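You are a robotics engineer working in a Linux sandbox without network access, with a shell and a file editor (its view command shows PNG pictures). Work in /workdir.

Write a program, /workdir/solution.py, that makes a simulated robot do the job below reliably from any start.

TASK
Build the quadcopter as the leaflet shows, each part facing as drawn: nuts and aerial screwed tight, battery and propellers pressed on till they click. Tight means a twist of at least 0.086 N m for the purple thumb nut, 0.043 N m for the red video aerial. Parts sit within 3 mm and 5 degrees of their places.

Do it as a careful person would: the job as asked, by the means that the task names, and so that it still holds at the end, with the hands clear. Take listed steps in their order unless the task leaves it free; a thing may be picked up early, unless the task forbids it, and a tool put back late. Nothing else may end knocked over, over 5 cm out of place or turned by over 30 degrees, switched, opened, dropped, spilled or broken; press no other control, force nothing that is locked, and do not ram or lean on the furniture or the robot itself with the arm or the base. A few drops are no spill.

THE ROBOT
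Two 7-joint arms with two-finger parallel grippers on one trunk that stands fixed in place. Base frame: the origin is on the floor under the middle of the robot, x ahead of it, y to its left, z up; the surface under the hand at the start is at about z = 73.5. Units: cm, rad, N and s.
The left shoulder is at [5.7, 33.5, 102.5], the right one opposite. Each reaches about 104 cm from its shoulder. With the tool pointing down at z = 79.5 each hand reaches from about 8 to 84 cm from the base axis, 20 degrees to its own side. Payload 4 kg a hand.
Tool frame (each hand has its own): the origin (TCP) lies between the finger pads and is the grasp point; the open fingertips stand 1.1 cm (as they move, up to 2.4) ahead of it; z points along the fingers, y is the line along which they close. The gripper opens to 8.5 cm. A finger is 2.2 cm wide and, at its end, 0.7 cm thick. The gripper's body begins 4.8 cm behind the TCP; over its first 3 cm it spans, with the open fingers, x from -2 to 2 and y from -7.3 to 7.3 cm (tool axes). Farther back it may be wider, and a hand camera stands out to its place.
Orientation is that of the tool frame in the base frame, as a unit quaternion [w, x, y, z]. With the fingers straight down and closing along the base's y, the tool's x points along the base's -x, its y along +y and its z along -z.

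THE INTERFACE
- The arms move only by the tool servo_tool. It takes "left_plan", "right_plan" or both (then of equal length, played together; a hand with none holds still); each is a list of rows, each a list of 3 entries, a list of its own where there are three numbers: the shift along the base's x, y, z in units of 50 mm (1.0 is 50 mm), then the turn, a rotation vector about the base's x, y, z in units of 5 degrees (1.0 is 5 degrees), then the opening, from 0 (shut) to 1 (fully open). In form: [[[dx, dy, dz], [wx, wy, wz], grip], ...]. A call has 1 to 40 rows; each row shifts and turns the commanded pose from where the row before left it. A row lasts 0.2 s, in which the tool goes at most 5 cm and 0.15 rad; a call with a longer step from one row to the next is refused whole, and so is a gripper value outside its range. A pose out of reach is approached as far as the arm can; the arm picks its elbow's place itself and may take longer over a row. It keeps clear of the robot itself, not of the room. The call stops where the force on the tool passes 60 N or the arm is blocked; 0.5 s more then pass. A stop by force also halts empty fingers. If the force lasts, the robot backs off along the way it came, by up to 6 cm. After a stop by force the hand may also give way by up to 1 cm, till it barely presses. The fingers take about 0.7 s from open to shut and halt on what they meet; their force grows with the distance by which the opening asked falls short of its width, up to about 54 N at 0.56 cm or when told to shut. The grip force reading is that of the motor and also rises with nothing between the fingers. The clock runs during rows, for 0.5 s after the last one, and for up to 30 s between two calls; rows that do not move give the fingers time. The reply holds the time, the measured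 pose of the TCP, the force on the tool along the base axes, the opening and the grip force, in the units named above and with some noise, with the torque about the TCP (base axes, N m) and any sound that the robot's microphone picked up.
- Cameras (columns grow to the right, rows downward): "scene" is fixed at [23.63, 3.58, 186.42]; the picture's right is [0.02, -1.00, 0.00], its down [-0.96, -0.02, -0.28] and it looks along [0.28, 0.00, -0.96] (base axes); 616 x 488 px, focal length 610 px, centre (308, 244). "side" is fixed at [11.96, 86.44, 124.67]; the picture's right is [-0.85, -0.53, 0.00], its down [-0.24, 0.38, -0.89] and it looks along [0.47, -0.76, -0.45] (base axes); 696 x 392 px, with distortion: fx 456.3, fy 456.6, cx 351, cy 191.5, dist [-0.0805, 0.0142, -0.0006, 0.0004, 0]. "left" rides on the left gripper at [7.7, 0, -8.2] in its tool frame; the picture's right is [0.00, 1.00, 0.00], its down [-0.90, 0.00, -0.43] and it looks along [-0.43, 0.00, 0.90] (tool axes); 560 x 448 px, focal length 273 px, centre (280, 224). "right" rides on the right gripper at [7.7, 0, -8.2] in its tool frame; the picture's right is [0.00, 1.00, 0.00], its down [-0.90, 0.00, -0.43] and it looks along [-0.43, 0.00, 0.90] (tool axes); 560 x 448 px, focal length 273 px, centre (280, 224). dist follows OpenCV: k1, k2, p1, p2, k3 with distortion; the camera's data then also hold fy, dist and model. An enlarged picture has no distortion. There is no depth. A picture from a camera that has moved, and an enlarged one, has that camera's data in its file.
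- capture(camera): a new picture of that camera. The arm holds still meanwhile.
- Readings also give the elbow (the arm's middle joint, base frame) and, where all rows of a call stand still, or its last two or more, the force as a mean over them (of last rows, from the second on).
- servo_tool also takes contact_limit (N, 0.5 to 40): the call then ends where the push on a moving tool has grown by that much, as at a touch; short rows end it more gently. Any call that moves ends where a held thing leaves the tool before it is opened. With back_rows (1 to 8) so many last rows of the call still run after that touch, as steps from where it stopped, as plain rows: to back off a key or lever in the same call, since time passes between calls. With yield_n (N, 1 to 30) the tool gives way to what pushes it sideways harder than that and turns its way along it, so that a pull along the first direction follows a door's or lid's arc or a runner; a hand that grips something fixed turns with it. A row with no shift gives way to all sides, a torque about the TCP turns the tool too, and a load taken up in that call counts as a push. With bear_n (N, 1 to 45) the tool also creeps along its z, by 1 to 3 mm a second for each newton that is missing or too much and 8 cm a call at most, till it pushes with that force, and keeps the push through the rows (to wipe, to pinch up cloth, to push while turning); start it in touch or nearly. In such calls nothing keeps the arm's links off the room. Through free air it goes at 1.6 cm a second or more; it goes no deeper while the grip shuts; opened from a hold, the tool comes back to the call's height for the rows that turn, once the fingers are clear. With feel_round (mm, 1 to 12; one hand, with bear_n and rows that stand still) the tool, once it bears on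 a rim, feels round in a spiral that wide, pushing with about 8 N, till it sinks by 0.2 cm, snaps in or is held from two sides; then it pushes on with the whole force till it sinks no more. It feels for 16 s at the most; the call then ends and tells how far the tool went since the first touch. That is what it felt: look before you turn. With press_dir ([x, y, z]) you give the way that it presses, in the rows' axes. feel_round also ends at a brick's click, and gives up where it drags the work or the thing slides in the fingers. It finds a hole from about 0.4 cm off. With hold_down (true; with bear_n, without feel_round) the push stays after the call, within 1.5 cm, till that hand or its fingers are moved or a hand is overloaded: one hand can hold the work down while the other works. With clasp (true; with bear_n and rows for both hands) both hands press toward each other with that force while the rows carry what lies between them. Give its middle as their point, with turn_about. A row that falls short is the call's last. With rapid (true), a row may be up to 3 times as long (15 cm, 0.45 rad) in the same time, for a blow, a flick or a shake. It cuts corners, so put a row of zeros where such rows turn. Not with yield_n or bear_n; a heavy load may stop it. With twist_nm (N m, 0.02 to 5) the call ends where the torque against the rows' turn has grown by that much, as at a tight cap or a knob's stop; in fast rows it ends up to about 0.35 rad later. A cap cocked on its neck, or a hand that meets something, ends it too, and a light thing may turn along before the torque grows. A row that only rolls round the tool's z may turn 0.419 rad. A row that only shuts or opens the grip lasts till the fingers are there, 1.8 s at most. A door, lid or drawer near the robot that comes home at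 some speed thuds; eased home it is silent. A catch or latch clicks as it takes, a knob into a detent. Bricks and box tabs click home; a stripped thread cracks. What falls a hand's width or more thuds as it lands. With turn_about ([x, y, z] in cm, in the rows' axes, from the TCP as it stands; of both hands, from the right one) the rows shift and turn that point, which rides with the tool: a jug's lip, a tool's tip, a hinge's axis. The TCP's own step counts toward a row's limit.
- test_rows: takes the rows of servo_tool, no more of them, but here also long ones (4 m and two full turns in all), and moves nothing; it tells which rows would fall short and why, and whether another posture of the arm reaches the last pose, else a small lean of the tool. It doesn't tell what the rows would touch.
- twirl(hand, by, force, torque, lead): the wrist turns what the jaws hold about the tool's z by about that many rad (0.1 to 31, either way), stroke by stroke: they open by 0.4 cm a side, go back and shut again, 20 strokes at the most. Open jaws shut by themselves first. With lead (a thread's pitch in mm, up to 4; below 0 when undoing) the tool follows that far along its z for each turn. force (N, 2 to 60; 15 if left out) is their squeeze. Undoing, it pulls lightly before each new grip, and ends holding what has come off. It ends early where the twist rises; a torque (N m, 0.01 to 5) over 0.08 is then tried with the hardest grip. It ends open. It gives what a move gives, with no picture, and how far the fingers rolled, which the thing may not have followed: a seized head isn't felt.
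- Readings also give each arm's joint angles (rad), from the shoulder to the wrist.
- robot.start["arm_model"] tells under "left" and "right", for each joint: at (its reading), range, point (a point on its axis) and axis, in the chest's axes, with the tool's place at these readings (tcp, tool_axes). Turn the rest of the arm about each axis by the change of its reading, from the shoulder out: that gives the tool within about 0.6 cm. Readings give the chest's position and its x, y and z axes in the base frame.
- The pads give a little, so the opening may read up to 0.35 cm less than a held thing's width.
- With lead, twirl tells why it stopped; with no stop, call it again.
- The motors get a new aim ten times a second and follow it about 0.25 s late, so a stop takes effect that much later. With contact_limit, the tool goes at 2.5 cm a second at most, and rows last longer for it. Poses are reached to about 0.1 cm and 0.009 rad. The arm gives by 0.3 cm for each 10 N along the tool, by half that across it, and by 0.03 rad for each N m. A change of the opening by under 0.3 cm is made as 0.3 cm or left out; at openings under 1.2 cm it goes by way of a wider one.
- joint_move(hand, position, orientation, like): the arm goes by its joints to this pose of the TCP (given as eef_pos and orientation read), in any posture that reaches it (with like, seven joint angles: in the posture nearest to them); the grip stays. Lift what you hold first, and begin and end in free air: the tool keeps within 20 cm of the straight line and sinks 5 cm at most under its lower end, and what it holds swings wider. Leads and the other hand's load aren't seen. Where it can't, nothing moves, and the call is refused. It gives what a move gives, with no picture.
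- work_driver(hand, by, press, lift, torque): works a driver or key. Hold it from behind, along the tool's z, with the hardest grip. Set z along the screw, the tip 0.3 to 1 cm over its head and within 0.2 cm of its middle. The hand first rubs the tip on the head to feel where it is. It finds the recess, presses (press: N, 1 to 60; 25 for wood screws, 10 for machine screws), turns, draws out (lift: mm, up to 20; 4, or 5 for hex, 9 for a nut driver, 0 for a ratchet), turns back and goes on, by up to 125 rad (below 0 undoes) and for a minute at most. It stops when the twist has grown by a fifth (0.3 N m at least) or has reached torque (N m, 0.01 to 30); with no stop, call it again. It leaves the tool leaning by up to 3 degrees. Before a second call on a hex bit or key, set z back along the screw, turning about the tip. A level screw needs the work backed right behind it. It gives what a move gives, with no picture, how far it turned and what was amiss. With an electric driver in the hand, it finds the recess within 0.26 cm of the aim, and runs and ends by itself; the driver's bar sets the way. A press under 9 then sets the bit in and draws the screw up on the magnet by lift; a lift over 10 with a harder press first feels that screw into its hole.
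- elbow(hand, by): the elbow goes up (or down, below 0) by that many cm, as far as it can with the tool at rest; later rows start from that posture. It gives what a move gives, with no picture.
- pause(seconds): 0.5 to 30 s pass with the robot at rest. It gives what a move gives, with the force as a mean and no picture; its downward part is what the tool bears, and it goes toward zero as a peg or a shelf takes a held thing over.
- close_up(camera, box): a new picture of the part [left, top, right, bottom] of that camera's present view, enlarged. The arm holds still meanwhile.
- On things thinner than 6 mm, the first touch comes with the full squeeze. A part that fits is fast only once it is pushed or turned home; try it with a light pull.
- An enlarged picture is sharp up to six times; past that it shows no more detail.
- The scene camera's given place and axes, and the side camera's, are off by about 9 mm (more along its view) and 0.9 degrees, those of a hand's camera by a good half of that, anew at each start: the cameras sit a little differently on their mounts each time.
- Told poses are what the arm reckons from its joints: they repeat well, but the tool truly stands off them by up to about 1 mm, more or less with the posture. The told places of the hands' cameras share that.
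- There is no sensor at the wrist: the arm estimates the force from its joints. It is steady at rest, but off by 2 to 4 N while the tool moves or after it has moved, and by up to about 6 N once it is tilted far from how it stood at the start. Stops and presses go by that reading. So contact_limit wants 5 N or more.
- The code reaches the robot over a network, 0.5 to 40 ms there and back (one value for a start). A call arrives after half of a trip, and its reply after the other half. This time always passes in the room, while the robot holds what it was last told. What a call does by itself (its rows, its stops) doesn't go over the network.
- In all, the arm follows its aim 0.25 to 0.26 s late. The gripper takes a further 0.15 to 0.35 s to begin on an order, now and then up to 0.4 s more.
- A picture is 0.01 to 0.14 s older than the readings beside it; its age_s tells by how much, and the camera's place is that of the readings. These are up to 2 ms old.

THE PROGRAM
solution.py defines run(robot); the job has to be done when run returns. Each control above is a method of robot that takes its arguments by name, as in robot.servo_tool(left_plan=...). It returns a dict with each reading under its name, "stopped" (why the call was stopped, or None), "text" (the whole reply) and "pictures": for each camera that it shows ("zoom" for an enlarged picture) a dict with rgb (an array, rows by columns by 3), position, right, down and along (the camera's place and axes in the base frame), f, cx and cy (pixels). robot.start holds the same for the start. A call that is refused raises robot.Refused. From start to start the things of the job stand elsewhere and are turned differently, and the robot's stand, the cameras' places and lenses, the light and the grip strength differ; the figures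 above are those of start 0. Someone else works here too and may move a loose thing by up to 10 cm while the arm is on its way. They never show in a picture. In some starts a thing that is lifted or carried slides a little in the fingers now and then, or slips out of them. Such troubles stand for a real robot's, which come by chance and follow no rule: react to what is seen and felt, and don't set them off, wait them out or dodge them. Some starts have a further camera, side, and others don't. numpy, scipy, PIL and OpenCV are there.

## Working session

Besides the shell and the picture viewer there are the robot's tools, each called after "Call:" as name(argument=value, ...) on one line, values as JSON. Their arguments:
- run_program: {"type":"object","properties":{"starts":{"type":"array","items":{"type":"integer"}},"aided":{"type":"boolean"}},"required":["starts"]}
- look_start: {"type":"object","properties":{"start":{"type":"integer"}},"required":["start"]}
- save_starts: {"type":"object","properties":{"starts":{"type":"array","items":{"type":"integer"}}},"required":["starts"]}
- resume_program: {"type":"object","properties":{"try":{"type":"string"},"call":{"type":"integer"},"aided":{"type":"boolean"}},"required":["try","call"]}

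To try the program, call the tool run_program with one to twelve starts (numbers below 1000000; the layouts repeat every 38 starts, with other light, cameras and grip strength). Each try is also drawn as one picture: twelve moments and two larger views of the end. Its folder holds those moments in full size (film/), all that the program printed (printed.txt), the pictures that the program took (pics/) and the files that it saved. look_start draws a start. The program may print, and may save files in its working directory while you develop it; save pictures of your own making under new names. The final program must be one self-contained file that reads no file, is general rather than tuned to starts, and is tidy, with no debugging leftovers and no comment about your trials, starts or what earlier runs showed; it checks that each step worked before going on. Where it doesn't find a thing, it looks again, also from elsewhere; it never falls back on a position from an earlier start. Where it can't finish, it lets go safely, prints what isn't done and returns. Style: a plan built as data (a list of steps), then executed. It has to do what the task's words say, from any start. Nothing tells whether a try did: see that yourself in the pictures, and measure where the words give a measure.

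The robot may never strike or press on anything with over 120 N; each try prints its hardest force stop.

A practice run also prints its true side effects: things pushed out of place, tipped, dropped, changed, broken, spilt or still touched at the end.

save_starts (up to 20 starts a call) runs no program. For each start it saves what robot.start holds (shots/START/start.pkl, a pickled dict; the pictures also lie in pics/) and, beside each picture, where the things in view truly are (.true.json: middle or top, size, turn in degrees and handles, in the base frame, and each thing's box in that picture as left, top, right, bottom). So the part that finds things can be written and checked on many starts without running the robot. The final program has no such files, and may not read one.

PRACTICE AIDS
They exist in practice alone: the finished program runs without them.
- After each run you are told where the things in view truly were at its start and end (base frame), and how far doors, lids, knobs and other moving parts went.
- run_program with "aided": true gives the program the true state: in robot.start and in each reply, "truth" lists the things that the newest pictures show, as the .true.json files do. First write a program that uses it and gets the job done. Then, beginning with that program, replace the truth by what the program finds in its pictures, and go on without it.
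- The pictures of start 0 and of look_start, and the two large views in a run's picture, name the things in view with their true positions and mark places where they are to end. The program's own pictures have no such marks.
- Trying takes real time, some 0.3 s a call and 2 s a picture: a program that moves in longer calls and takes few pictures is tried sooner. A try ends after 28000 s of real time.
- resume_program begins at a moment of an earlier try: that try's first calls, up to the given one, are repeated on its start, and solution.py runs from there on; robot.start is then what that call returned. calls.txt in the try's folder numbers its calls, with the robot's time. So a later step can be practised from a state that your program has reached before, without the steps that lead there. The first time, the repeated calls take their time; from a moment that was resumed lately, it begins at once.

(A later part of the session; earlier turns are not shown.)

```bash
cd /workdir; cat src/a_geom.py src/b_solid.py src/c_parts.py
```

```text
from dataclasses import dataclass
from functools import cached_property, lru_cache, partial
from itertools import product

import cv2
import numpy as np
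from scipy import ndimage
from scipy.optimize import least_squares
from scipy.spatial import cKDTree
from scipy.spatial.transform import Rotation

# ----------------------------------------------------------------------------
# Geometry. Lengths are in cm, angles in degrees, poses are 4 x 4 matrices.
# ----------------------------------------------------------------------------

UP = np.array([0.0, 0.0, 1.0])


def pose(rotation=None, place=(0, 0, 0)):
    result = np.eye(4)
    if rotation is not None:
        result[:3, :3] = rotation
    result[:3, 3] = place
    return result


def shift(x=0.0, y=0.0, z=0.0):
    return pose(None, (x, y, z))


def turn(axis, degrees):
    return pose(Rotation.from_euler(axis, degrees, degrees=True).as_matrix())


def flat(x, y, yaw=0.0, z=0.0):
    return shift(x, y, z) @ turn("z", yaw)


def inverse(T):
    return pose(T[:3, :3].T, -T[:3, :3].T @ T[:3, 3])


def apply(T, points):
    return np.asarray(points, float) @ T[:3, :3].T + T[:3, 3]


def from_step(step):
    """The pose for a shift and a rotation vector (rad), six numbers."""
    return pose(Rotation.from_rotvec(step[3:]).as_matrix(), step[:3])


def to_step(T):
    return np.r_[T[:3, 3], Rotation.from_matrix(T[:3, :3]).as_rotvec()]


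def about(point, T):
    """The same motion, but about a point instead of the origin."""
    return shift(*point) @ T @ shift(*np.negative(point))


def yaw_of(T):
    return np.degrees(np.arctan2(T[1, 0], T[0, 0]))


def tilt_of(T):
    return np.degrees(np.arccos(np.clip(T[2, 2], -1, 1)))


def wrap(degrees, period=360.0):
    return (degrees + period / 2) % period - period / 2


def unit(v):
    v = np.asarray(v, float)
    return v / np.maximum(np.linalg.norm(v, axis=-1, keepdims=True), 1e-12)


def heading(degrees):
    return np.array([np.cos(np.radians(degrees)), np.sin(np.radians(degrees)), 0.0])


# ----------------------------------------------------------------------------
# Shapes: every thing is a list of painted convex solids.
# ----------------------------------------------------------------------------

PAINTS = {
    "mat": (100, 140, 112), "black": (28, 28, 32), "white": (205, 205, 205),
    "grey": (160, 160, 168), "steel": (130, 135, 132), "red": (185, 55, 50),
    "orange": (215, 120, 55), "yellow": (225, 190, 45), "brass": (160, 130, 50),
    "blue": (45, 90, 175), "purple": (110, 60, 160), "unsure": (0, 0, 0),
}
PAINT_NAMES = list(PAINTS)
PAINT_RGB = np.array(list(PAINTS.values()), float)
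MAT, STEEL, UNSURE = (PAINT_NAMES.index(name) for name in ("mat", "steel", "unsure"))


class Solid:
    """A convex solid, given as a stack of anticlockwise rings of corners."""

    def __init__(self, rings, paint):
        self.rings = np.asarray(rings, float)
        self.paint = paint

    def moved(self, T):
        return Solid(apply(T, self.rings), self.paint)


def prism(outline, z0, z1, paint):
    return Solid([[(x, y, z) for x, y in outline] for z in (z0, z1)], paint)


def oblong(x0, x1, y0, y1, radius=0.0, steps=3):
    """The outline of a rectangle with rounded corners."""
    corners = [(x1 - radius, y1 - radius), (x0 + radius, y1 - radius),
               (x0 + radius, y0 + radius), (x1 - radius, y0 + radius)]
    angles = np.linspace(0, 90, steps + 1) if radius else [0]
    return [np.add(corner, radius * heading(90 * k + a)[:2])
            for k, corner in enumerate(corners) for a in angles]


def block(x0, x1, half_width, z0, z1, paint, radius=0.0, y=0.0):
    return prism(oblong(x0, x1, y - half_width, y + half_width, radius), z0, z1, paint)


def lathe(x, y, profile, paint, sides=20):
    """A solid of revolution; the profile lists (radius, height) from below."""
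    rim = np.array([heading(360 * k / sides) for k in range(sides)])
    return Solid([rim * radius + (x, y, z) for radius, z in profile], paint)


def spot(x, y, radius, z, paint="black"):
    return lathe(x, y, [(radius, z), (radius, z + 0.004)], paint, 16)


def around(solids, angles):
    return [solid.moved(turn("z", angle)) for angle in angles for solid in solids]


class Shape:
    """The solids of one thing, packed for casting rays and listing edges."""

    def __init__(self, solids):
        self.solids = solids
        self.paints = np.array([PAINT_NAMES.index(solid.paint) for solid in solids])
        self.points = np.concatenate([solid.rings.reshape(-1, 3) for solid in solids])
        planes, edges, self.faces, self.corners = [], [], [], []
        point, face = 0, 0
        for number, solid in enumerate(solids):
            rings = solid.rings
            k, n = rings.shape[:2]
            after = np.roll(rings, -1, 1)
            caps = np.cross(rings[[0, -1]], after[[0, -1]]).sum(1) * [[-1], [1]]
            sides = np.cross(after[1:] - rings[:-1], rings[1:] - after[:-1])
            normals = unit(np.concatenate([caps[:1], sides.reshape(-1, 3), caps[1:]]))
            planes.append(np.c_[normals, (rings.reshape(-1, 3) @ normals.T).max(0)])
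            corner = point + np.arange(k * n).reshape(k, n)
            side = face + 1 + np.arange((k - 1) * n).reshape(k - 1, n)
            band = np.vstack([np.full(n, face), side, np.full(n, side.max() + 1)])
            for columns in ((corner, np.roll(corner, -1, 1), band[:-1], band[1:]),
                            (corner[:-1], corner[1:], np.roll(side, 1, 1), side)):
                edges.append(np.stack([*columns, np.full_like(columns[0], number)], -1).reshape(-1, 5))
            self.faces.append(slice(face, face + len(normals)))
            self.corners.append(slice(point, point + k * n))
            point, face = point + k * n, face + len(normals)
        self.planes, self.edges = np.concatenate(planes), np.concatenate(edges)
        self.middles = np.array([self.points[span].mean(0) for span in self.corners])
        self.radii = np.array([np.linalg.norm(self.points[span] - middle, axis=1).max()
                               for span, middle in zip(self.corners, self.middles)])
        self.middle = (self.points.min(0) + self.points.max(0)) / 2
        self.radius = np.linalg.norm(self.points - self.middle, axis=1).max()

    def cast(self, eye, rays):
        """Distance, paint and surface normal where each unit ray first meets the shape."""
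        reach = np.full(len(rays), np.inf)
        paint = np.full(len(rays), MAT)
        normal = np.zeros((len(rays), 3))
        offsets = self.middles - eye
        near = (offsets ** 2).sum(1)[:, None] - (offsets @ rays.T) ** 2 < self.radii[:, None] ** 2
        for number in np.flatnonzero(near.any(1)):
            which = np.flatnonzero(near[number])
            planes = self.planes[self.faces[number]]
            slope = rays[which] @ planes[:, :3].T + 1e-12
            cross = (planes[:, 3] - planes[:, :3] @ eye) / slope
            entries = np.where(slope < 0, cross, -np.inf)
            entry, leave = entries.max(1), np.where(slope > 0, cross, np.inf).min(1)
            hit = (entry < leave) & (entry > 0) & (entry < reach[which])
            reach[which[hit]] = entry[hit]
            paint[which[hit]] = self.paints[number]
            normal[which[hit]] = planes[entries[hit].argmax(1), :3]
        return reach, paint, normal

    def surface(self, spacing):
        """Points spread over the outside."""
        ends = self.points[self.edges[:, :2]]
        counts = np.ceil(np.linalg.norm(ends[:, 1] - ends[:, 0], axis=1) / spacing).astype(int) + 1
        points = [np.linspace(a, b, count) for (a, b), count in zip(ends, counts)]
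        across = np.arange(-self.radius, self.radius, spacing)
        grid = np.stack(np.meshgrid(across, across, [0.0]), -1).reshape(-1, 3)
        for axis, sign in product(range(3), (1, -1)):
            eye = self.middle + 300 * sign * np.roll(UP, axis)
            rays = unit(self.middle + np.roll(grid, axis, 1) - eye)
            reach = self.cast(eye, rays)[0]
            points.append((eye + rays * np.minimum(reach, 1e3)[:, None])[np.isfinite(reach)])
        points = np.concatenate(points)
        return points[np.unique(np.rint(points / (0.6 * spacing)), axis=0, return_index=True)[1]]

    def gap(self, points, within=3.0):
        """How near the points come to the shape (a low estimate); below 0 if one is inside."""
        nearest = within
        for faces, corners in zip(self.faces, self.corners):
            box = self.points[corners]
            close = points[((points > box.min(0) - nearest) & (points < box.max(0) + nearest)).all(1)]
            if len(close):
                nearest = min(nearest, (close @ self.planes[faces, :3].T - self.planes[faces, 3]).max(1).min())
        return nearest


# ----------------------------------------------------------------------------
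# The parts. Each has x toward the drone's nose, z up and z = 0 at its foot.
# ----------------------------------------------------------------------------

CORNERS = (45, 135, 225, 315)
POST, STUD, PIN, MOTOR = 2.157, 4.8, 6.4, 7.7
DECK, ROOF, BELL = 0.8, 3.8, 4.12


def plate(tab_end, z0, z1):
    body = [(8.0, 1.4), (7.3, 2.1), (-7.0, 2.1), (-7.7, 1.4), (-7.7, -1.4), (-7.0, -2.1), (7.3, -2.1), (8.0, -1.4)]
    return [prism(body, z0, z1, "black"), block(-2.6, 2.6, 3.3, z0, z1, "black"),
            *around([block(3, tab_end, 1.1, z0, z1, "black")], CORNERS)]


def peg(x, radius, z0, z1, paint, cone=0.3):
    return lathe(x, 0, [(radius, z0), (radius, z1 - cone), (0.45 * radius, z1)], paint, 12)


def rails(x, half_length, z0, z1, angles):
    """Orange walls whose inner face, at x, is bevelled along the top."""
    rings = [[(a, b, z) for a, b in oblong(x + bevel, x + 0.32, -half_length, half_length)]
             for z, bevel in ((z0, 0), (z1 - 0.17, 0), (z1, 0.17))]
    return around([Solid(rings, "orange")], angles)


def bottom_plate():
    seat = rails(1.03, 1.55, DECK, 1.6, (0, 180)) + rails(1.23, 1.33, DECK, 1.6, (90, 270))
    pegs = [peg(STUD, 0.2, DECK, 5.38, "steel"), peg(PIN, 0.19, DECK, 1.6, "steel"), peg(POST, 0.14, DECK, 3.4, "brass")]
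    return plate(7.1, 0.5, DECK) + around(pegs, CORNERS) + [wall.moved(shift(6.4)) for wall in seat]


def top_plate():
    return [*plate(5.7, 0, 0.28), *around([spot(STUD, 0, 0.24, 0.28, "unsure")], CORNERS),
            *rails(3.64, 1.2, 0.28, 0.97, (0, 180)), *rails(1.79, 1.6, 0.28, 1.28, (90, 270)),
            *[block(-3.2, -2.4, 0.26, 0.28, 0.29, "brass", y=y) for y in (-0.6, 0.6)],
            lathe(0, 0, [(0.56, 0.28), (0.56, 0.48)], "brass", 6).moved(flat(-6.4, 0, 30)),
            peg(-6.4, 0.3, 0.48, 1.19, "brass", 0.2)]


def board(paint):
    return [block(-1.95, 1.95, 1.95, 0.72, 0.89, paint, 0.2),
            *around([spot(POST, 0, 0.18, 0.89), lathe(POST, 0, [(0.41, 0), (0.41, 0.72)], "steel", 12)], CORNERS),
            *[block(-1, 1, 0.25, z0, z1, paint, y=y) for y in (-1.7, 1.7)
              for z0, z1, paint in ((0.89, 1.11, "white"), (0.4, 0.72, "unsure"))]]


def driver_board():
    fins = [block(-1.06, 1.06, 0.095, 0.89, 1.13, "steel", y=0.362 * k) for k in range(-3, 4)]
    capacitor = lathe(0, 0, [(0.49, 1.95), (0.49, 3.6)], "yellow").moved(shift(z=0.66) @ turn("y", -90))
    return [*board("blue"), *fins, capacitor]


def controller():
    arrow = [block(-0.91, 0, 0.31, 1.15, 1.16, "white"), prism([(0, -0.81), (0.96, 0), (0, 0.81)], 1.15, 1.16, "white")]
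    return [*board("purple"), block(-1.08, 1.08, 1.08, 0.89, 1.15, "black"), *arrow]


def drone_camera():
    lens = lathe(0, 0, [(0.685, 1.0), (0.685, 2.1), (0.585, 2.2)], "black")
    return [block(-1, 1, 1.2, 0, 2.45, "white", 0.22), lens.moved(shift(z=1.6) @ turn("y", 90))]


def motor_arm(paint):
    """The origin lies under the stud's hole, and x points toward the motor."""
    windings = around([block(0.61, 1.0, 0.195, BELL, BELL + 0.01, "orange")], range(0, 360, 60))
    motor = [lathe(0, 0, [(1.13, 0), (1.6, 1.61), (1.6, 2.21)], paint),
             lathe(0, 0, [(1.35, 2.21), (1.35, 2.64)], "black"),
             lathe(0, 0, [(1.4, 2.64), (1.4, 3.74), (1.16, BELL)], "steel"),
             spot(0, 0, 1.16, BELL, "white"), peg(0, 0.255, BELL, 4.95, "steel"), *windings]
    return [block(-0.805, 0.805, 0.805, DECK, ROOF, paint, 0.22), spot(0, 0, 0.226, ROOF),
            block(0, 2.41, 0.805, DECK, 2.2, paint, 0.22), spot(PIN - STUD, 0, 0.226, 2.2),
            block(2.2, 6.7, 0.7, 0.99, 2.14, paint), block(2.2, 6.5, 0.267, 2.14, 2.31, "black"),
            *[block(x - 0.4, x + 0.4, 0.71, 1.26, 1.86, "black") for x in (3.3, 4.5, 5.7)],
            lathe(3.2, 0, [(0.5, 0), (0.5, 0.99)], paint, 12), *[solid.moved(shift(MOTOR)) for solid in motor]]


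def thumb_nut():
    return [lathe(0, 0, [(0.77, 0), (0.77, 1.79)], "purple", 24), spot(0, 0, 0.23, 1.79)]


def aerial():
    return [lathe(0, 0, [(0.555, 0), (0.655, 0.1), (0.655, 1.6)], "brass"),
            lathe(0, 0, [(0.615, 1.6), (0.3, 2.17)], "black"), lathe(0, 0, [(0.3, 2.17), (0.3, 5.0)], "black"),
            lathe(0, 0, [(0.43, 5.0), (0.895, 5.3), (0.895, 6.81), (0.59, 7.21)], "red")]


def battery():
    return [block(-2.7, 3.61, 1.755, 0, 2.97, "grey", 0.3), block(-3.61, -2.325, 1.76, 0, 2.975, "red", 0.3),
            block(-1.775, 3.26, 1.305, 2.97, 2.98, "white")]


def propeller(paint, hand):
    """The blades lean one way or the other, as hand is 1 or -1."""
    stations = [(0.6, 0.345, 0.21), (1.7, 0.58, 0.27), (2.9, 0.74, 0.26),
                (4.2, 0.68, 0.195), (5.6, 0.45, 0.1), (6.33, 0.12, 0.02)]
    rings = [[(x, side * half, 0.35 + side * hand * rise + skin) for side, skin in
              ((1, -0.03), (1, 0.03), (-1, 0.03), (-1, -0.03))] for x, half, rise in stations]
    blade = [Solid(rings[k:k + 2], paint) for k in range(5)]
    hub = lathe(0, 0, [(0.71, 0), (0.71, 1.62), (0.53, 1.95), (0.22, 2.2)], paint)
    return [hub, *around(blade, (0, 120, 240))]


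def stand():
    return [block(-2, 2, 2, 0, 0.79, "steel", 0.4), block(-1.95, 1.95, 1.95, 0.79, 0.8, "grey", 0.35),
            peg(0, 0.28, 0.8, 1.5, "steel")]


def leaflet():
    """The origin lies at the middle of its foot, and it leans toward x."""
    return [block(0, 30.7, 21.5, -0.3, 0, "white").moved(shift(z=0.15) @ turn("y", -60))]


def fingertip(width):
    """How far the fingertips stand ahead of the TCP at this opening."""
    return 2.4 - 5.715 * (1 - np.sqrt(1 - (width / 11.43 - 0.103) ** 2))


def gripper(width, margin=0.0):
    """The hand's outer form in the tool frame."""
    tip, half = fingertip(width), width / 2

    def taper(*sections):
        return Solid([[(x, y, z) for x, y in oblong(x0 - margin, x1 + margin, y0 - margin, y1 + margin)]
                      for z, x0, x1, y0, y1 in sections], "unsure")

    finger = [taper((tip - 3.8, -1.1, 1.1, half, half + 0.75), (tip + margin, -1.1, 1.1, half, half + 0.75)),
              taper((tip - 3.8, -0.8, 0.8, half + 0.5, half + 1.6), (tip - 0.5, -0.8, 0.8, half + 0.5, half + 1.4)),
              taper((-7.8, -2, 2, 0.3, 5.8 + 0.35 * half), (tip - 5.4, -2, 2, 0.75 * half, half + 3.3),
                    (tip - 3.8, -1.6, 1.6, half, half + 1.8))]
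    return [*around(finger, (0, 180)), taper((-7.8, -2, 2, -4, 4), (-4.8, -2, 2, -4, 4))]


def wrist():
    """What lies behind the hand, in the tool frame: the wrist and its cameras."""
    return [lathe(0, 0, [(4.8, -36), (4.8, -7.8)], "unsure", 8), block(3, 10.8, 1.8, -12.3, -7.3, "unsure"),
            block(-6.5, 0, 2.5, -12, -6.5, "unsure"), block(0, 8.5, 4.8, -21, -15, "unsure")]
```

```bash
cd /workdir; cat src/d_fit.py src/e_find.py
```

```text
# ----------------------------------------------------------------------------
# Measuring: the edges of a shape are fitted to the edges in a picture.
# ----------------------------------------------------------------------------

# Colour contrast is judged mostly by hue, since glare and shade change brightness.
CONTRAST = np.array([[0.13, 0.13, 0.13], [-0.5, 1.0, -0.5], [0.7, 0.0, -0.7]])


class View:
    """A picture with the pose of its camera (x right, y down, z along)."""

    def __init__(self, picture, correction=np.eye(4)):
        axes = np.column_stack([picture[key] for key in ("right", "down", "along")])
        self.told = pose(Rotation.from_matrix(axes).as_matrix(), picture["position"])
        self.camera = self.told @ correction
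        self.rgb = picture["rgb"]
        self.f = picture["f"]
        self.centre = np.array([picture["cx"], picture["cy"]]) - 0.5
        self.size = np.array(self.rgb.shape[1::-1])
        self.blurred = {}

    @property
    def eye(self):
        return self.camera[:3, 3]

    def project(self, points):
        local = apply(inverse(self.camera), points)
        return self.centre + self.f * local[..., :2] / np.maximum(local[..., 2:], 0.5)

    def rays(self, pixels):
        local = (np.asarray(pixels, float) - self.centre) / self.f
        return unit(np.concatenate([local, np.ones_like(local[..., :1])], -1)) @ self.camera[:3, :3].T

    def on_level(self, pixels, z):
        rays = self.rays(pixels)
        return self.eye + rays * (z - self.eye[2]) / np.minimum(rays[..., 2:], -0.05)

    def inside(self, pixels, margin=0):
        return ((pixels >= margin) & (pixels < self.size - 1 - margin)).all(-1)

    def colours(self, pixels, blur):
        blur = max(0.5, round(2 * blur) / 2)
        if blur not in self.blurred:
            self.blurred[blur] = cv2.GaussianBlur(np.float32(self.rgb @ CONTRAST.T), (0, 0), blur)
        return cv2.remap(self.blurred[blur], np.float32(pixels), None, cv2.INTER_LINEAR,
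                         borderMode=cv2.BORDER_REPLICATE)

    def expect(self, scene, pixels):
        """Distance, paint and colour to be expected at the pixels; a scene lists (shape, pose)."""
        rays = self.rays(pixels)
        reach, paint = np.full(len(rays), np.inf), np.full(len(rays), MAT)
        facing_up = np.ones(len(rays))
        for shape, T in scene:
            r, p, normal = shape.cast(apply(inverse(T), self.eye), rays @ T[:3, :3])
            nearer = r < reach
            reach[nearer], paint[nearer] = r[nearer], p[nearer]
            facing_up[nearer] = normal[nearer] @ T[2, :3]
        shade = 0.6 + 0.4 * np.clip(facing_up, -0.4, 1)
        return reach, paint, (PAINT_RGB[paint] * shade[:, None]) @ CONTRAST.T


class Outline:
    """Points on those edges of a shape that should show in a view."""

    def __init__(self, view, shape, T, others=(), count=700):
        eye = apply(inverse(T), view.eye)
        facing = shape.planes[:, :3] @ eye > shape.planes[:, 3]
        first, second = shape.edges[:, 2], shape.edges[:, 3]
        bend = (shape.planes[first, :3] * shape.planes[second, :3]).sum(1)
        edges = shape.edges[(facing[first] != facing[second]) | (facing[first] & (bend < 0.5))]
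        ends = view.project(apply(T, shape.points[edges[:, :2]]))
        lengths = np.linalg.norm(ends[:, 1] - ends[:, 0], axis=1)
        marks = np.r_[0, np.cumsum(lengths)]
        along = np.arange(0.5, marks[-1], max(2.0, min(8.0, marks[-1] / (3 * count))))
        which = np.searchsorted(marks, along) - 1
        share = ((along - marks[which]) / lengths[which])[:, None]
        corners = edges[which, :2]
        points = shape.points[corners[:, 0]] * (1 - share) + shape.points[corners[:, 1]] * share
        normals = unit(ends[which, 1] - ends[which, 0])[:, ::-1] * [1, -1]
        pixels = view.project(apply(T, points))
        keep = view.inside(pixels, 4)
        corners, share, points, normals, pixels = (a[keep] for a in (corners, share, points, normals, pixels))

        distance = np.linalg.norm(points - eye, axis=1)
        aside = normals * (0.02 * view.f / distance)[:, None]
        reach, paint, colour = (a.reshape(2, len(points), *a.shape[1:]) for a in view.expect(
            [(shape, T), *others], np.concatenate([pixels - aside, pixels + aside])))
        change = colour[1] - colour[0]
        mirrors_mat = (paint == STEEL).any(0) & (paint == MAT).any(0)
        keep = ((reach.min(0) > distance - 0.2) & (paint != UNSURE).all(0) & ~mirrors_mat
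                & (np.linalg.norm(change, axis=1) > 12))
        self.corners, self.share = corners[keep], share[keep]
        self.points, self.normals = points[keep], normals[keep]
        self.change, self.paints = unit(change[keep]), paint[:, keep]

    def __len__(self):
        return len(self.points)


class Matches:
    """For each outline point, the edges of the right colours that lie across it."""

    def __init__(self, view, outline, T, span):
        self.view, self.points, self.normals = view, outline.points, outline.normals
        placed = apply(T, outline.points)
        self.pixels = view.project(placed)
        self.scale = view.f / np.linalg.norm(placed - view.eye, axis=1)
        stride = max(0.5, span * np.median(self.scale) / 14)
        self.offsets = np.arange(-15, 16) * stride
        across = self.pixels[:, None] + self.normals[:, None] * self.offsets[:, None]
        sideways = self.normals[:, None, ::-1] * [1, -1] * max(1.0, stride)
        profile = sum(view.colours(across + k * sideways, 0.6 * stride) for k in (-1, 0, 1)) / 3
        slope = (profile[:, 2:] - profile[:, :-2]) * max(1.0, 1 / stride)
        agreeing = (slope * outline.change[:, None]).sum(2)
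        strength = np.linalg.norm(slope, axis=2)
        self.evidence = np.maximum(agreeing, 0) ** 2 / (strength ** 2 + 8.0 ** 2)
        before, here, after = agreeing[:, :-2], agreeing[:, 1:-1], agreeing[:, 2:]
        peaks = (here > before) & (here >= after) & view.inside(across[:, 2:-2], 1)
        bulge = np.where(peaks, before - 2 * here + after, -1)
        self.places = self.offsets[2:-2] + stride * 0.5 * (before - after) / bulge * peaks
        self.weights = self.evidence[:, 1:-1] * peaks

    def best_slide(self):
        """The shift in the picture (pixels) that lays the outline best on the edges."""
        steps = np.arange(-12, 13)
        slides = np.stack(np.meshgrid(steps, steps), -1).reshape(-1, 2)
        slides = slides[np.linalg.norm(slides, axis=1) <= 12]
        columns = np.rint(slides @ self.normals.T).astype(int) + 14
        votes = self.evidence[np.arange(len(self.normals)), columns].mean(1)
        return slides[votes.argmax()] * (self.offsets[1] - self.offsets[0])

    def misfit(self, T, tolerance, slide=(0, 0)):
        """Gap (cm) from each point to its likeliest edge, and the trust in it."""
        moved = ((self.view.project(apply(T, self.points)) - self.pixels) * self.normals).sum(1)
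        gaps = (self.places - moved[:, None]) / self.scale[:, None]
        expected = (self.normals @ slide / self.scale)[:, None]
        likelihood = self.weights * np.exp(-0.5 * ((gaps - expected) / tolerance) ** 2)
        rows, best = np.arange(len(gaps)), likelihood.argmax(1)
        return gaps[rows, best], likelihood[rows, best]

    def equations(self, T, pivot):
        """How a small shift, and turn about the pivot, moves each point across its edge."""
        placed = apply(T, self.points)
        camera = self.view.camera
        local = apply(inverse(camera), placed)
        lean = (self.normals * local[:, :2]).sum(1) / local[:, 2]
        across = np.c_[self.normals, -lean] * (self.view.f / local[:, 2] / self.scale)[:, None]
        across = across @ camera[:3, :3].T
        return np.c_[across, np.cross(placed - pivot, across)]


class Fit:
    """A measured pose, and the share of its outline that lies on edges."""

    def __init__(self, T, score=0.0, seen=0):
        self.pose, self.score, self.seen = T, score, seen


def fit(views, shape, guess, others, slack, span, frame=np.eye(4)):
    """Fit a shape to the views, starting within span of the truth.

    The slack tells how far the pose may stray from the guess: along the frame's
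    axes (cm), then about them (degrees).
    """
    axes = np.kron(np.eye(2), frame[:3, :3])
    stiffness = axes / np.r_[slack[:3], np.radians(slack[3:])] ** 2 @ axes.T
    coarseness = max(np.linalg.norm(apply(guess, shape.middle) - view.eye) / view.f for view in views)
    finest = max(0.02, 0.9 * coarseness)
    T, first = guess, True
    while True:
        tolerance = max(finest, span / 4)
        outlines = [(view, Outline(view, shape, T, others)) for view in views]
        found = [Matches(view, outline, T, 4 * tolerance) for view, outline in outlines if len(outline) > 10]
        if not found:
            return Fit(guess)
        slides = [m.best_slide() if first else np.zeros(2) for m in found]
        for narrowing in (0.7, 0.85, 0.7, 0.6, 0.5):
            pivot = apply(T, shape.middle)
            rows = np.concatenate([m.equations(T, pivot) for m in found])
            gaps, trust = np.concatenate([m.misfit(T, max(0.8 * finest, narrowing * tolerance), slide)
                                          for m, slide in zip(found, slides)], 1)
            slides = [np.zeros(2)] * len(found)
            weights = trust / (trust + 0.15) / (2.5 * tolerance) ** 2 * min(1.0, 400 / len(gaps))
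            strayed = np.r_[pivot - apply(guess, shape.middle), to_step(T @ inverse(guess))[3:]]
            information = rows.T @ (rows * weights[:, None])
            step = np.linalg.solve(information + stiffness, rows.T @ (weights * gaps) - stiffness @ strayed)
            T = about(pivot, from_step(step)) @ T
        if span <= 2 * finest:
            break
        span, first = span / 2, False
    trust = np.concatenate([m.misfit(T, 1.5 * finest)[1] for m in found])
    return Fit(T, float(np.mean(trust > 0.2)), len(trust))


def best_fit(view, shape, guesses, others, slack, span, frame=np.eye(4), enough=0.7):
    """The best fit from several guesses, which are tried only till one is good enough."""
    best = Fit(guesses[0])
    for guess in guesses:
        found = fit([view], shape, guess, others, slack, span, frame)
        best = found if found.score > best.score else best
        if best.score >= enough:
            break
    return best


# ----------------------------------------------------------------------------
# Finding: pictures are laid onto a map of the table, where patterns are sought.
# ----------------------------------------------------------------------------

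TABLE = 73.5
CELL = 0.3
LEVELS = np.arange(0, 5.1, 0.5)
TONES = ["mat", "black", "white", "red", "orange", "yellow", "blue", "purple"]
TONE_OF_PAINT = np.array([TONES.index(name) if name in TONES else
                          {"grey": 2, "steel": 2, "brass": 5, "unsure": -1}[name] for name in PAINT_NAMES])
TELLING = np.array([0, 1, 1, 3, 3, 3, 3, 3])
# Rows: the tone seen. Columns: the tone it speaks for, then 1. Glare turns dark paints white.
SPEAKS_FOR = np.float32(np.c_[np.eye(8), np.ones(8)])
SPEAKS_FOR[2, [1, 6, 7]] = 0.5, 0.2, 0.2
SPEAKS_FOR_BEYOND = np.float32(np.c_[np.full(8, 0.7), np.diag([0, 0.3, 0.3, 1, 0.3, 0.3, 1, 1])[:, 1:], np.ones(8)])
UNSEEN = np.array([0.6] + [0.2] * 7)
HUE_ENDS = [(13, "red"), (33, "orange"), (75, "yellow"), (190, "mat"), (243, "blue"), (325, "purple"), (361, "red")]


def tones_of(view):
    """Each pixel's tone, with the mat serving as the white balance."""
    rgb = cv2.GaussianBlur(np.float32(view.rgb), (0, 0), 0.8)
    red, green, blue = rgb.transpose(2, 0, 1)
    mat = (green > 1.15 * red) & (green > 1.05 * blue) & (green > 50)
    if mat.mean() > 0.02:
        rgb *= np.float32(PAINT_RGB[MAT] / np.median(rgb[mat], 0))
    hue, saturation, value = cv2.cvtColor(rgb, cv2.COLOR_RGB2HSV).transpose(2, 0, 1)
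    ends, names = zip(*HUE_ENDS)
    tones = np.array([TONES.index(name) for name in names], np.uint8)[np.searchsorted(ends, hue)]
    plain = saturation * value < np.where(tones == 0, 0.13 * value + 2, 0.17 * value + 13)
    tones[plain] = np.where(value[plain] < 80, TONES.index("black"), TONES.index("white"))
    return tones


def pixels_of(view):
    return np.stack(np.meshgrid(*map(np.arange, view.size)), -1)


def filled(shape, corners):
    """A mask of the convex hull of corners given as (column, row)."""
    hull = cv2.convexHull(np.ascontiguousarray(np.rint(np.clip(corners, -2e4, 2e4)), np.int32))
    return cv2.fillConvexPoly(np.zeros(shape, np.uint8), hull, 1) > 0


def inland(table, points):
    """How far points lie inside the table's outline."""
    inward = unit(table.mean(0) - (table + np.roll(table, 1, 0)) / 2)
    return (np.asarray(points)[..., :2] @ inward.T - (table * inward).sum(1)).min(-1)


class Chart:
    """For each level over the table, cell and tone: how far the views speak for that tone.

    What lies beyond the table's edge counts little, and what lies within the
    corners of a screen not at all.
    """
    LOW, HIGH = np.array([15.0, -78.0]), np.array([115.0, 78.0])

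    def __init__(self, views, table=None, screen=None):
        self.size = np.ceil((self.HIGH - self.LOW) / CELL).astype(int)
        self.places = self.LOW + CELL * np.stack(np.meshgrid(*map(np.arange, self.size), indexing="ij"), -1)
        votes = np.zeros((len(LEVELS), *self.size, len(TONES) + 1), np.float32)
        for view in views:
            pixels, tones = pixels_of(view), tones_of(view)
            marks = SPEAKS_FOR[tones]
            if table is not None:
                beyond = inland(table, view.on_level(pixels, TABLE)) < 0.3
                marks[beyond] = SPEAKS_FOR_BEYOND[tones[beyond]]
            downward = -view.rays(pixels)[..., 2]
            trust = np.clip((1 - downward) / 0.09, 0.1, 1) * (downward > 0.4)
            if screen is not None:
                trust[filled(tones.shape, view.project(screen))] = 0
            marks = cv2.GaussianBlur(marks * np.float32(trust[..., None]), (0, 0), 0.3 * CELL * view.f / (view.eye[2] - TABLE))
            lens = np.array([[view.f, 0, view.centre[0]], [0, view.f, view.centre[1]], [0, 0, 1]])
            for k, level in enumerate(LEVELS):
                ground = np.column_stack([(0, CELL, 0), (CELL, 0, 0), np.r_[self.LOW, TABLE + level] - view.eye])
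                votes[k] += cv2.warpPerspective(marks, lens @ view.camera[:3, :3].T @ ground, tuple(self.size[::-1]),
                                                flags=cv2.INTER_NEAREST | cv2.WARP_INVERSE_MAP)
        self.seen = votes[..., -1] > 0.05
        self.shares = votes[..., :-1] / np.maximum(votes[..., -1:], 0.05)
        self.shares[~self.seen] = UNSEEN

    def cells(self, places):
        cells = np.rint((np.asarray(places)[..., :2] - self.LOW) / CELL).astype(int)
        return tuple(np.clip(cells[..., k], 0, self.size[k] - 1) for k in (0, 1))

    def tabletop(self):
        """The corners of the largest stretch of mat."""
        mat = cv2.morphologyEx(np.uint8(self.seen[0] & (self.shares[0, ..., 0] > 0.5)), cv2.MORPH_OPEN, np.ones((5, 5)))
        outline = max(cv2.findContours(mat, cv2.RETR_EXTERNAL, cv2.CHAIN_APPROX_SIMPLE)[0], key=cv2.contourArea)
        return self.LOW + CELL * cv2.boxPoints(cv2.minAreaRect(outline))[:, ::-1]

    def covered(self, points, margin):
        marks = np.ones(self.size, bool)
        marks[self.cells(points)] = False
        return ndimage.distance_transform_edt(marks, CELL) <= margin

    def matches(self, pattern, taken, count):
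        """The best places for a pattern outside the taken cells, as (score, pose), the best first."""
        seeds = np.argwhere(~taken & (self.shares[pattern.levels[0], ..., pattern.tones[0]] > 0.35))
        seeds = seeds[::1 + len(seeds) // 4000]
        shares, strides = self.shares.ravel(), np.array(self.shares.strides) // self.shares.itemsize
        around_it = pattern.tones == 0
        best, best_yaw = np.zeros(len(seeds)), np.zeros(len(seeds))
        for yaw in pattern.yaws:
            offsets = np.rint(apply(turn("z", yaw), pattern.points - pattern.points[0])[:, :2] / CELL).astype(int)
            index = (seeds @ strides[1:3])[:, None] + offsets @ strides[1:3] + pattern.tones
            found = shares.take(index + pattern.levels * strides[0], mode="clip")
            found[:, around_it] = np.maximum(found[:, around_it], shares.take(index[:, around_it], mode="clip"))
            score = np.exp(np.log(found @ pattern.groups + 0.01) @ pattern.weights)
            best_yaw = np.where(score > best, yaw, best_yaw)
            best = np.maximum(best, score)
        lever = (pattern.middle - pattern.points[0])[:2] @ [1, 1j]
        middles = self.places[tuple(seeds.T)] @ [1, 1j] + lever * np.exp(1j * np.radians(best_yaw))
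        results = []
        while len(results) < count and best.max(initial=0) > 0.3:
            k = best.argmax()
            T = flat(*self.places[tuple(seeds[k])], best_yaw[k], TABLE) @ shift(*-pattern.points[0, :2])
            results.append((best[k], T @ pattern.rest))
            other_way = abs(wrap(best_yaw - best_yaw[k], pattern.period)) > 65
            best = best * ((abs(middles - middles[k]) > 3) | other_way)
        return results


class Pattern:
    """How a shape at rest looks from above: points with their tones, and mat around them."""

    def __init__(self, shape, rest, period):
        self.rest, self.period, self.middle = rest, period, apply(rest, shape.points).mean(0)
        corners = apply(rest, shape.points)[:, :2]
        step = 0.1 if shape.radius < 10 else 0.3
        axes = [np.arange(low - 1.2, high + 1.2, step) for low, high in zip(corners.min(0), corners.max(0))]
        grid = np.stack(np.meshgrid(*axes, [0.0], indexing="ij"), -1)[:, :, 0]
        eye = np.array([0, 0, 500.0])
        reach, paint, _ = shape.cast(apply(inverse(rest), eye), unit(grid - eye).reshape(-1, 3) @ rest[:3, :3])
        reach, tones = reach.reshape(grid.shape[:2]), TONE_OF_PAINT[paint].reshape(grid.shape[:2])
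        gap, nearest = ndimage.distance_transform_edt(np.isinf(reach), step, return_indices=True)
        heights = (np.linalg.norm(grid - eye, axis=-1) - reach)[tuple(nearest)]
        tones[(heights > LEVELS[-1]) | ((gap > 0) & (abs(gap - 0.6) > 0.15))] = -1

        areas = np.bincount(tones[tones >= 0], minlength=len(TONES)) * step ** 2
        telling = areas ** 0.3 * TELLING
        shown = [tone for tone in np.argsort(-telling) if areas[tone] > 1.1]
        cells = []
        for tone in shown:
            depth = ndimage.distance_transform_edt(tones == tone, step)
            inner = np.argwhere(depth >= np.clip(0.7 * depth.max(), step, 0.3))
            picks = np.linspace(0, len(inner) - 1, int(np.clip(2 * areas[tone], 12, 45))).astype(int)
            cells += [np.unravel_index(depth.argmax(), depth.shape), *inner[picks]]
        cells = tuple(np.transpose(cells))
        self.points, self.tones = grid[cells], tones[cells]
        self.levels = np.rint(heights[cells] / LEVELS[1]).astype(int)
        member = self.tones[:, None] == shown
        self.groups = np.float32(member / member.sum(0))
        self.weights = areas[shown] ** 0.3 / (areas[shown] ** 0.3).sum()
        extent = max(3, np.linalg.norm(self.points - self.points[0], axis=1).max())
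        self.yaws = np.linspace(0, period, int(np.ceil(np.radians(period) * extent / 0.8)), endpoint=False)


def likeness(view, shape, T, others=()):
    """How well the tones in a view agree with a shape in this pose, each tone counting alike."""
    corners = view.project(apply(T, shape.points))
    low, high = np.clip(corners.min(0), 0, view.size - 1), np.clip(corners.max(0), 0, view.size - 1)
    pixels = np.stack(np.meshgrid(*np.linspace(low, high, 45).T), -1).reshape(-1, 2)
    reach, paint, _ = view.expect([(shape, T)], pixels)
    expected = np.where(reach < view.expect(others, pixels)[0], TONE_OF_PAINT[paint], -1)
    expected[paint == STEEL] = -1
    columns, rows = np.rint(pixels).astype(int).T
    seen = tones_of(view)[rows, columns]
    agreement = SPEAKS_FOR[seen, expected]
    counts = np.bincount(expected[expected >= 0], minlength=len(TONES))
    sums = np.bincount(expected[expected >= 0], agreement[expected >= 0], len(TONES))
    weights = np.sqrt(counts)
    return float((sums / np.maximum(counts, 1)) @ weights / max(weights.sum(), 1))
```

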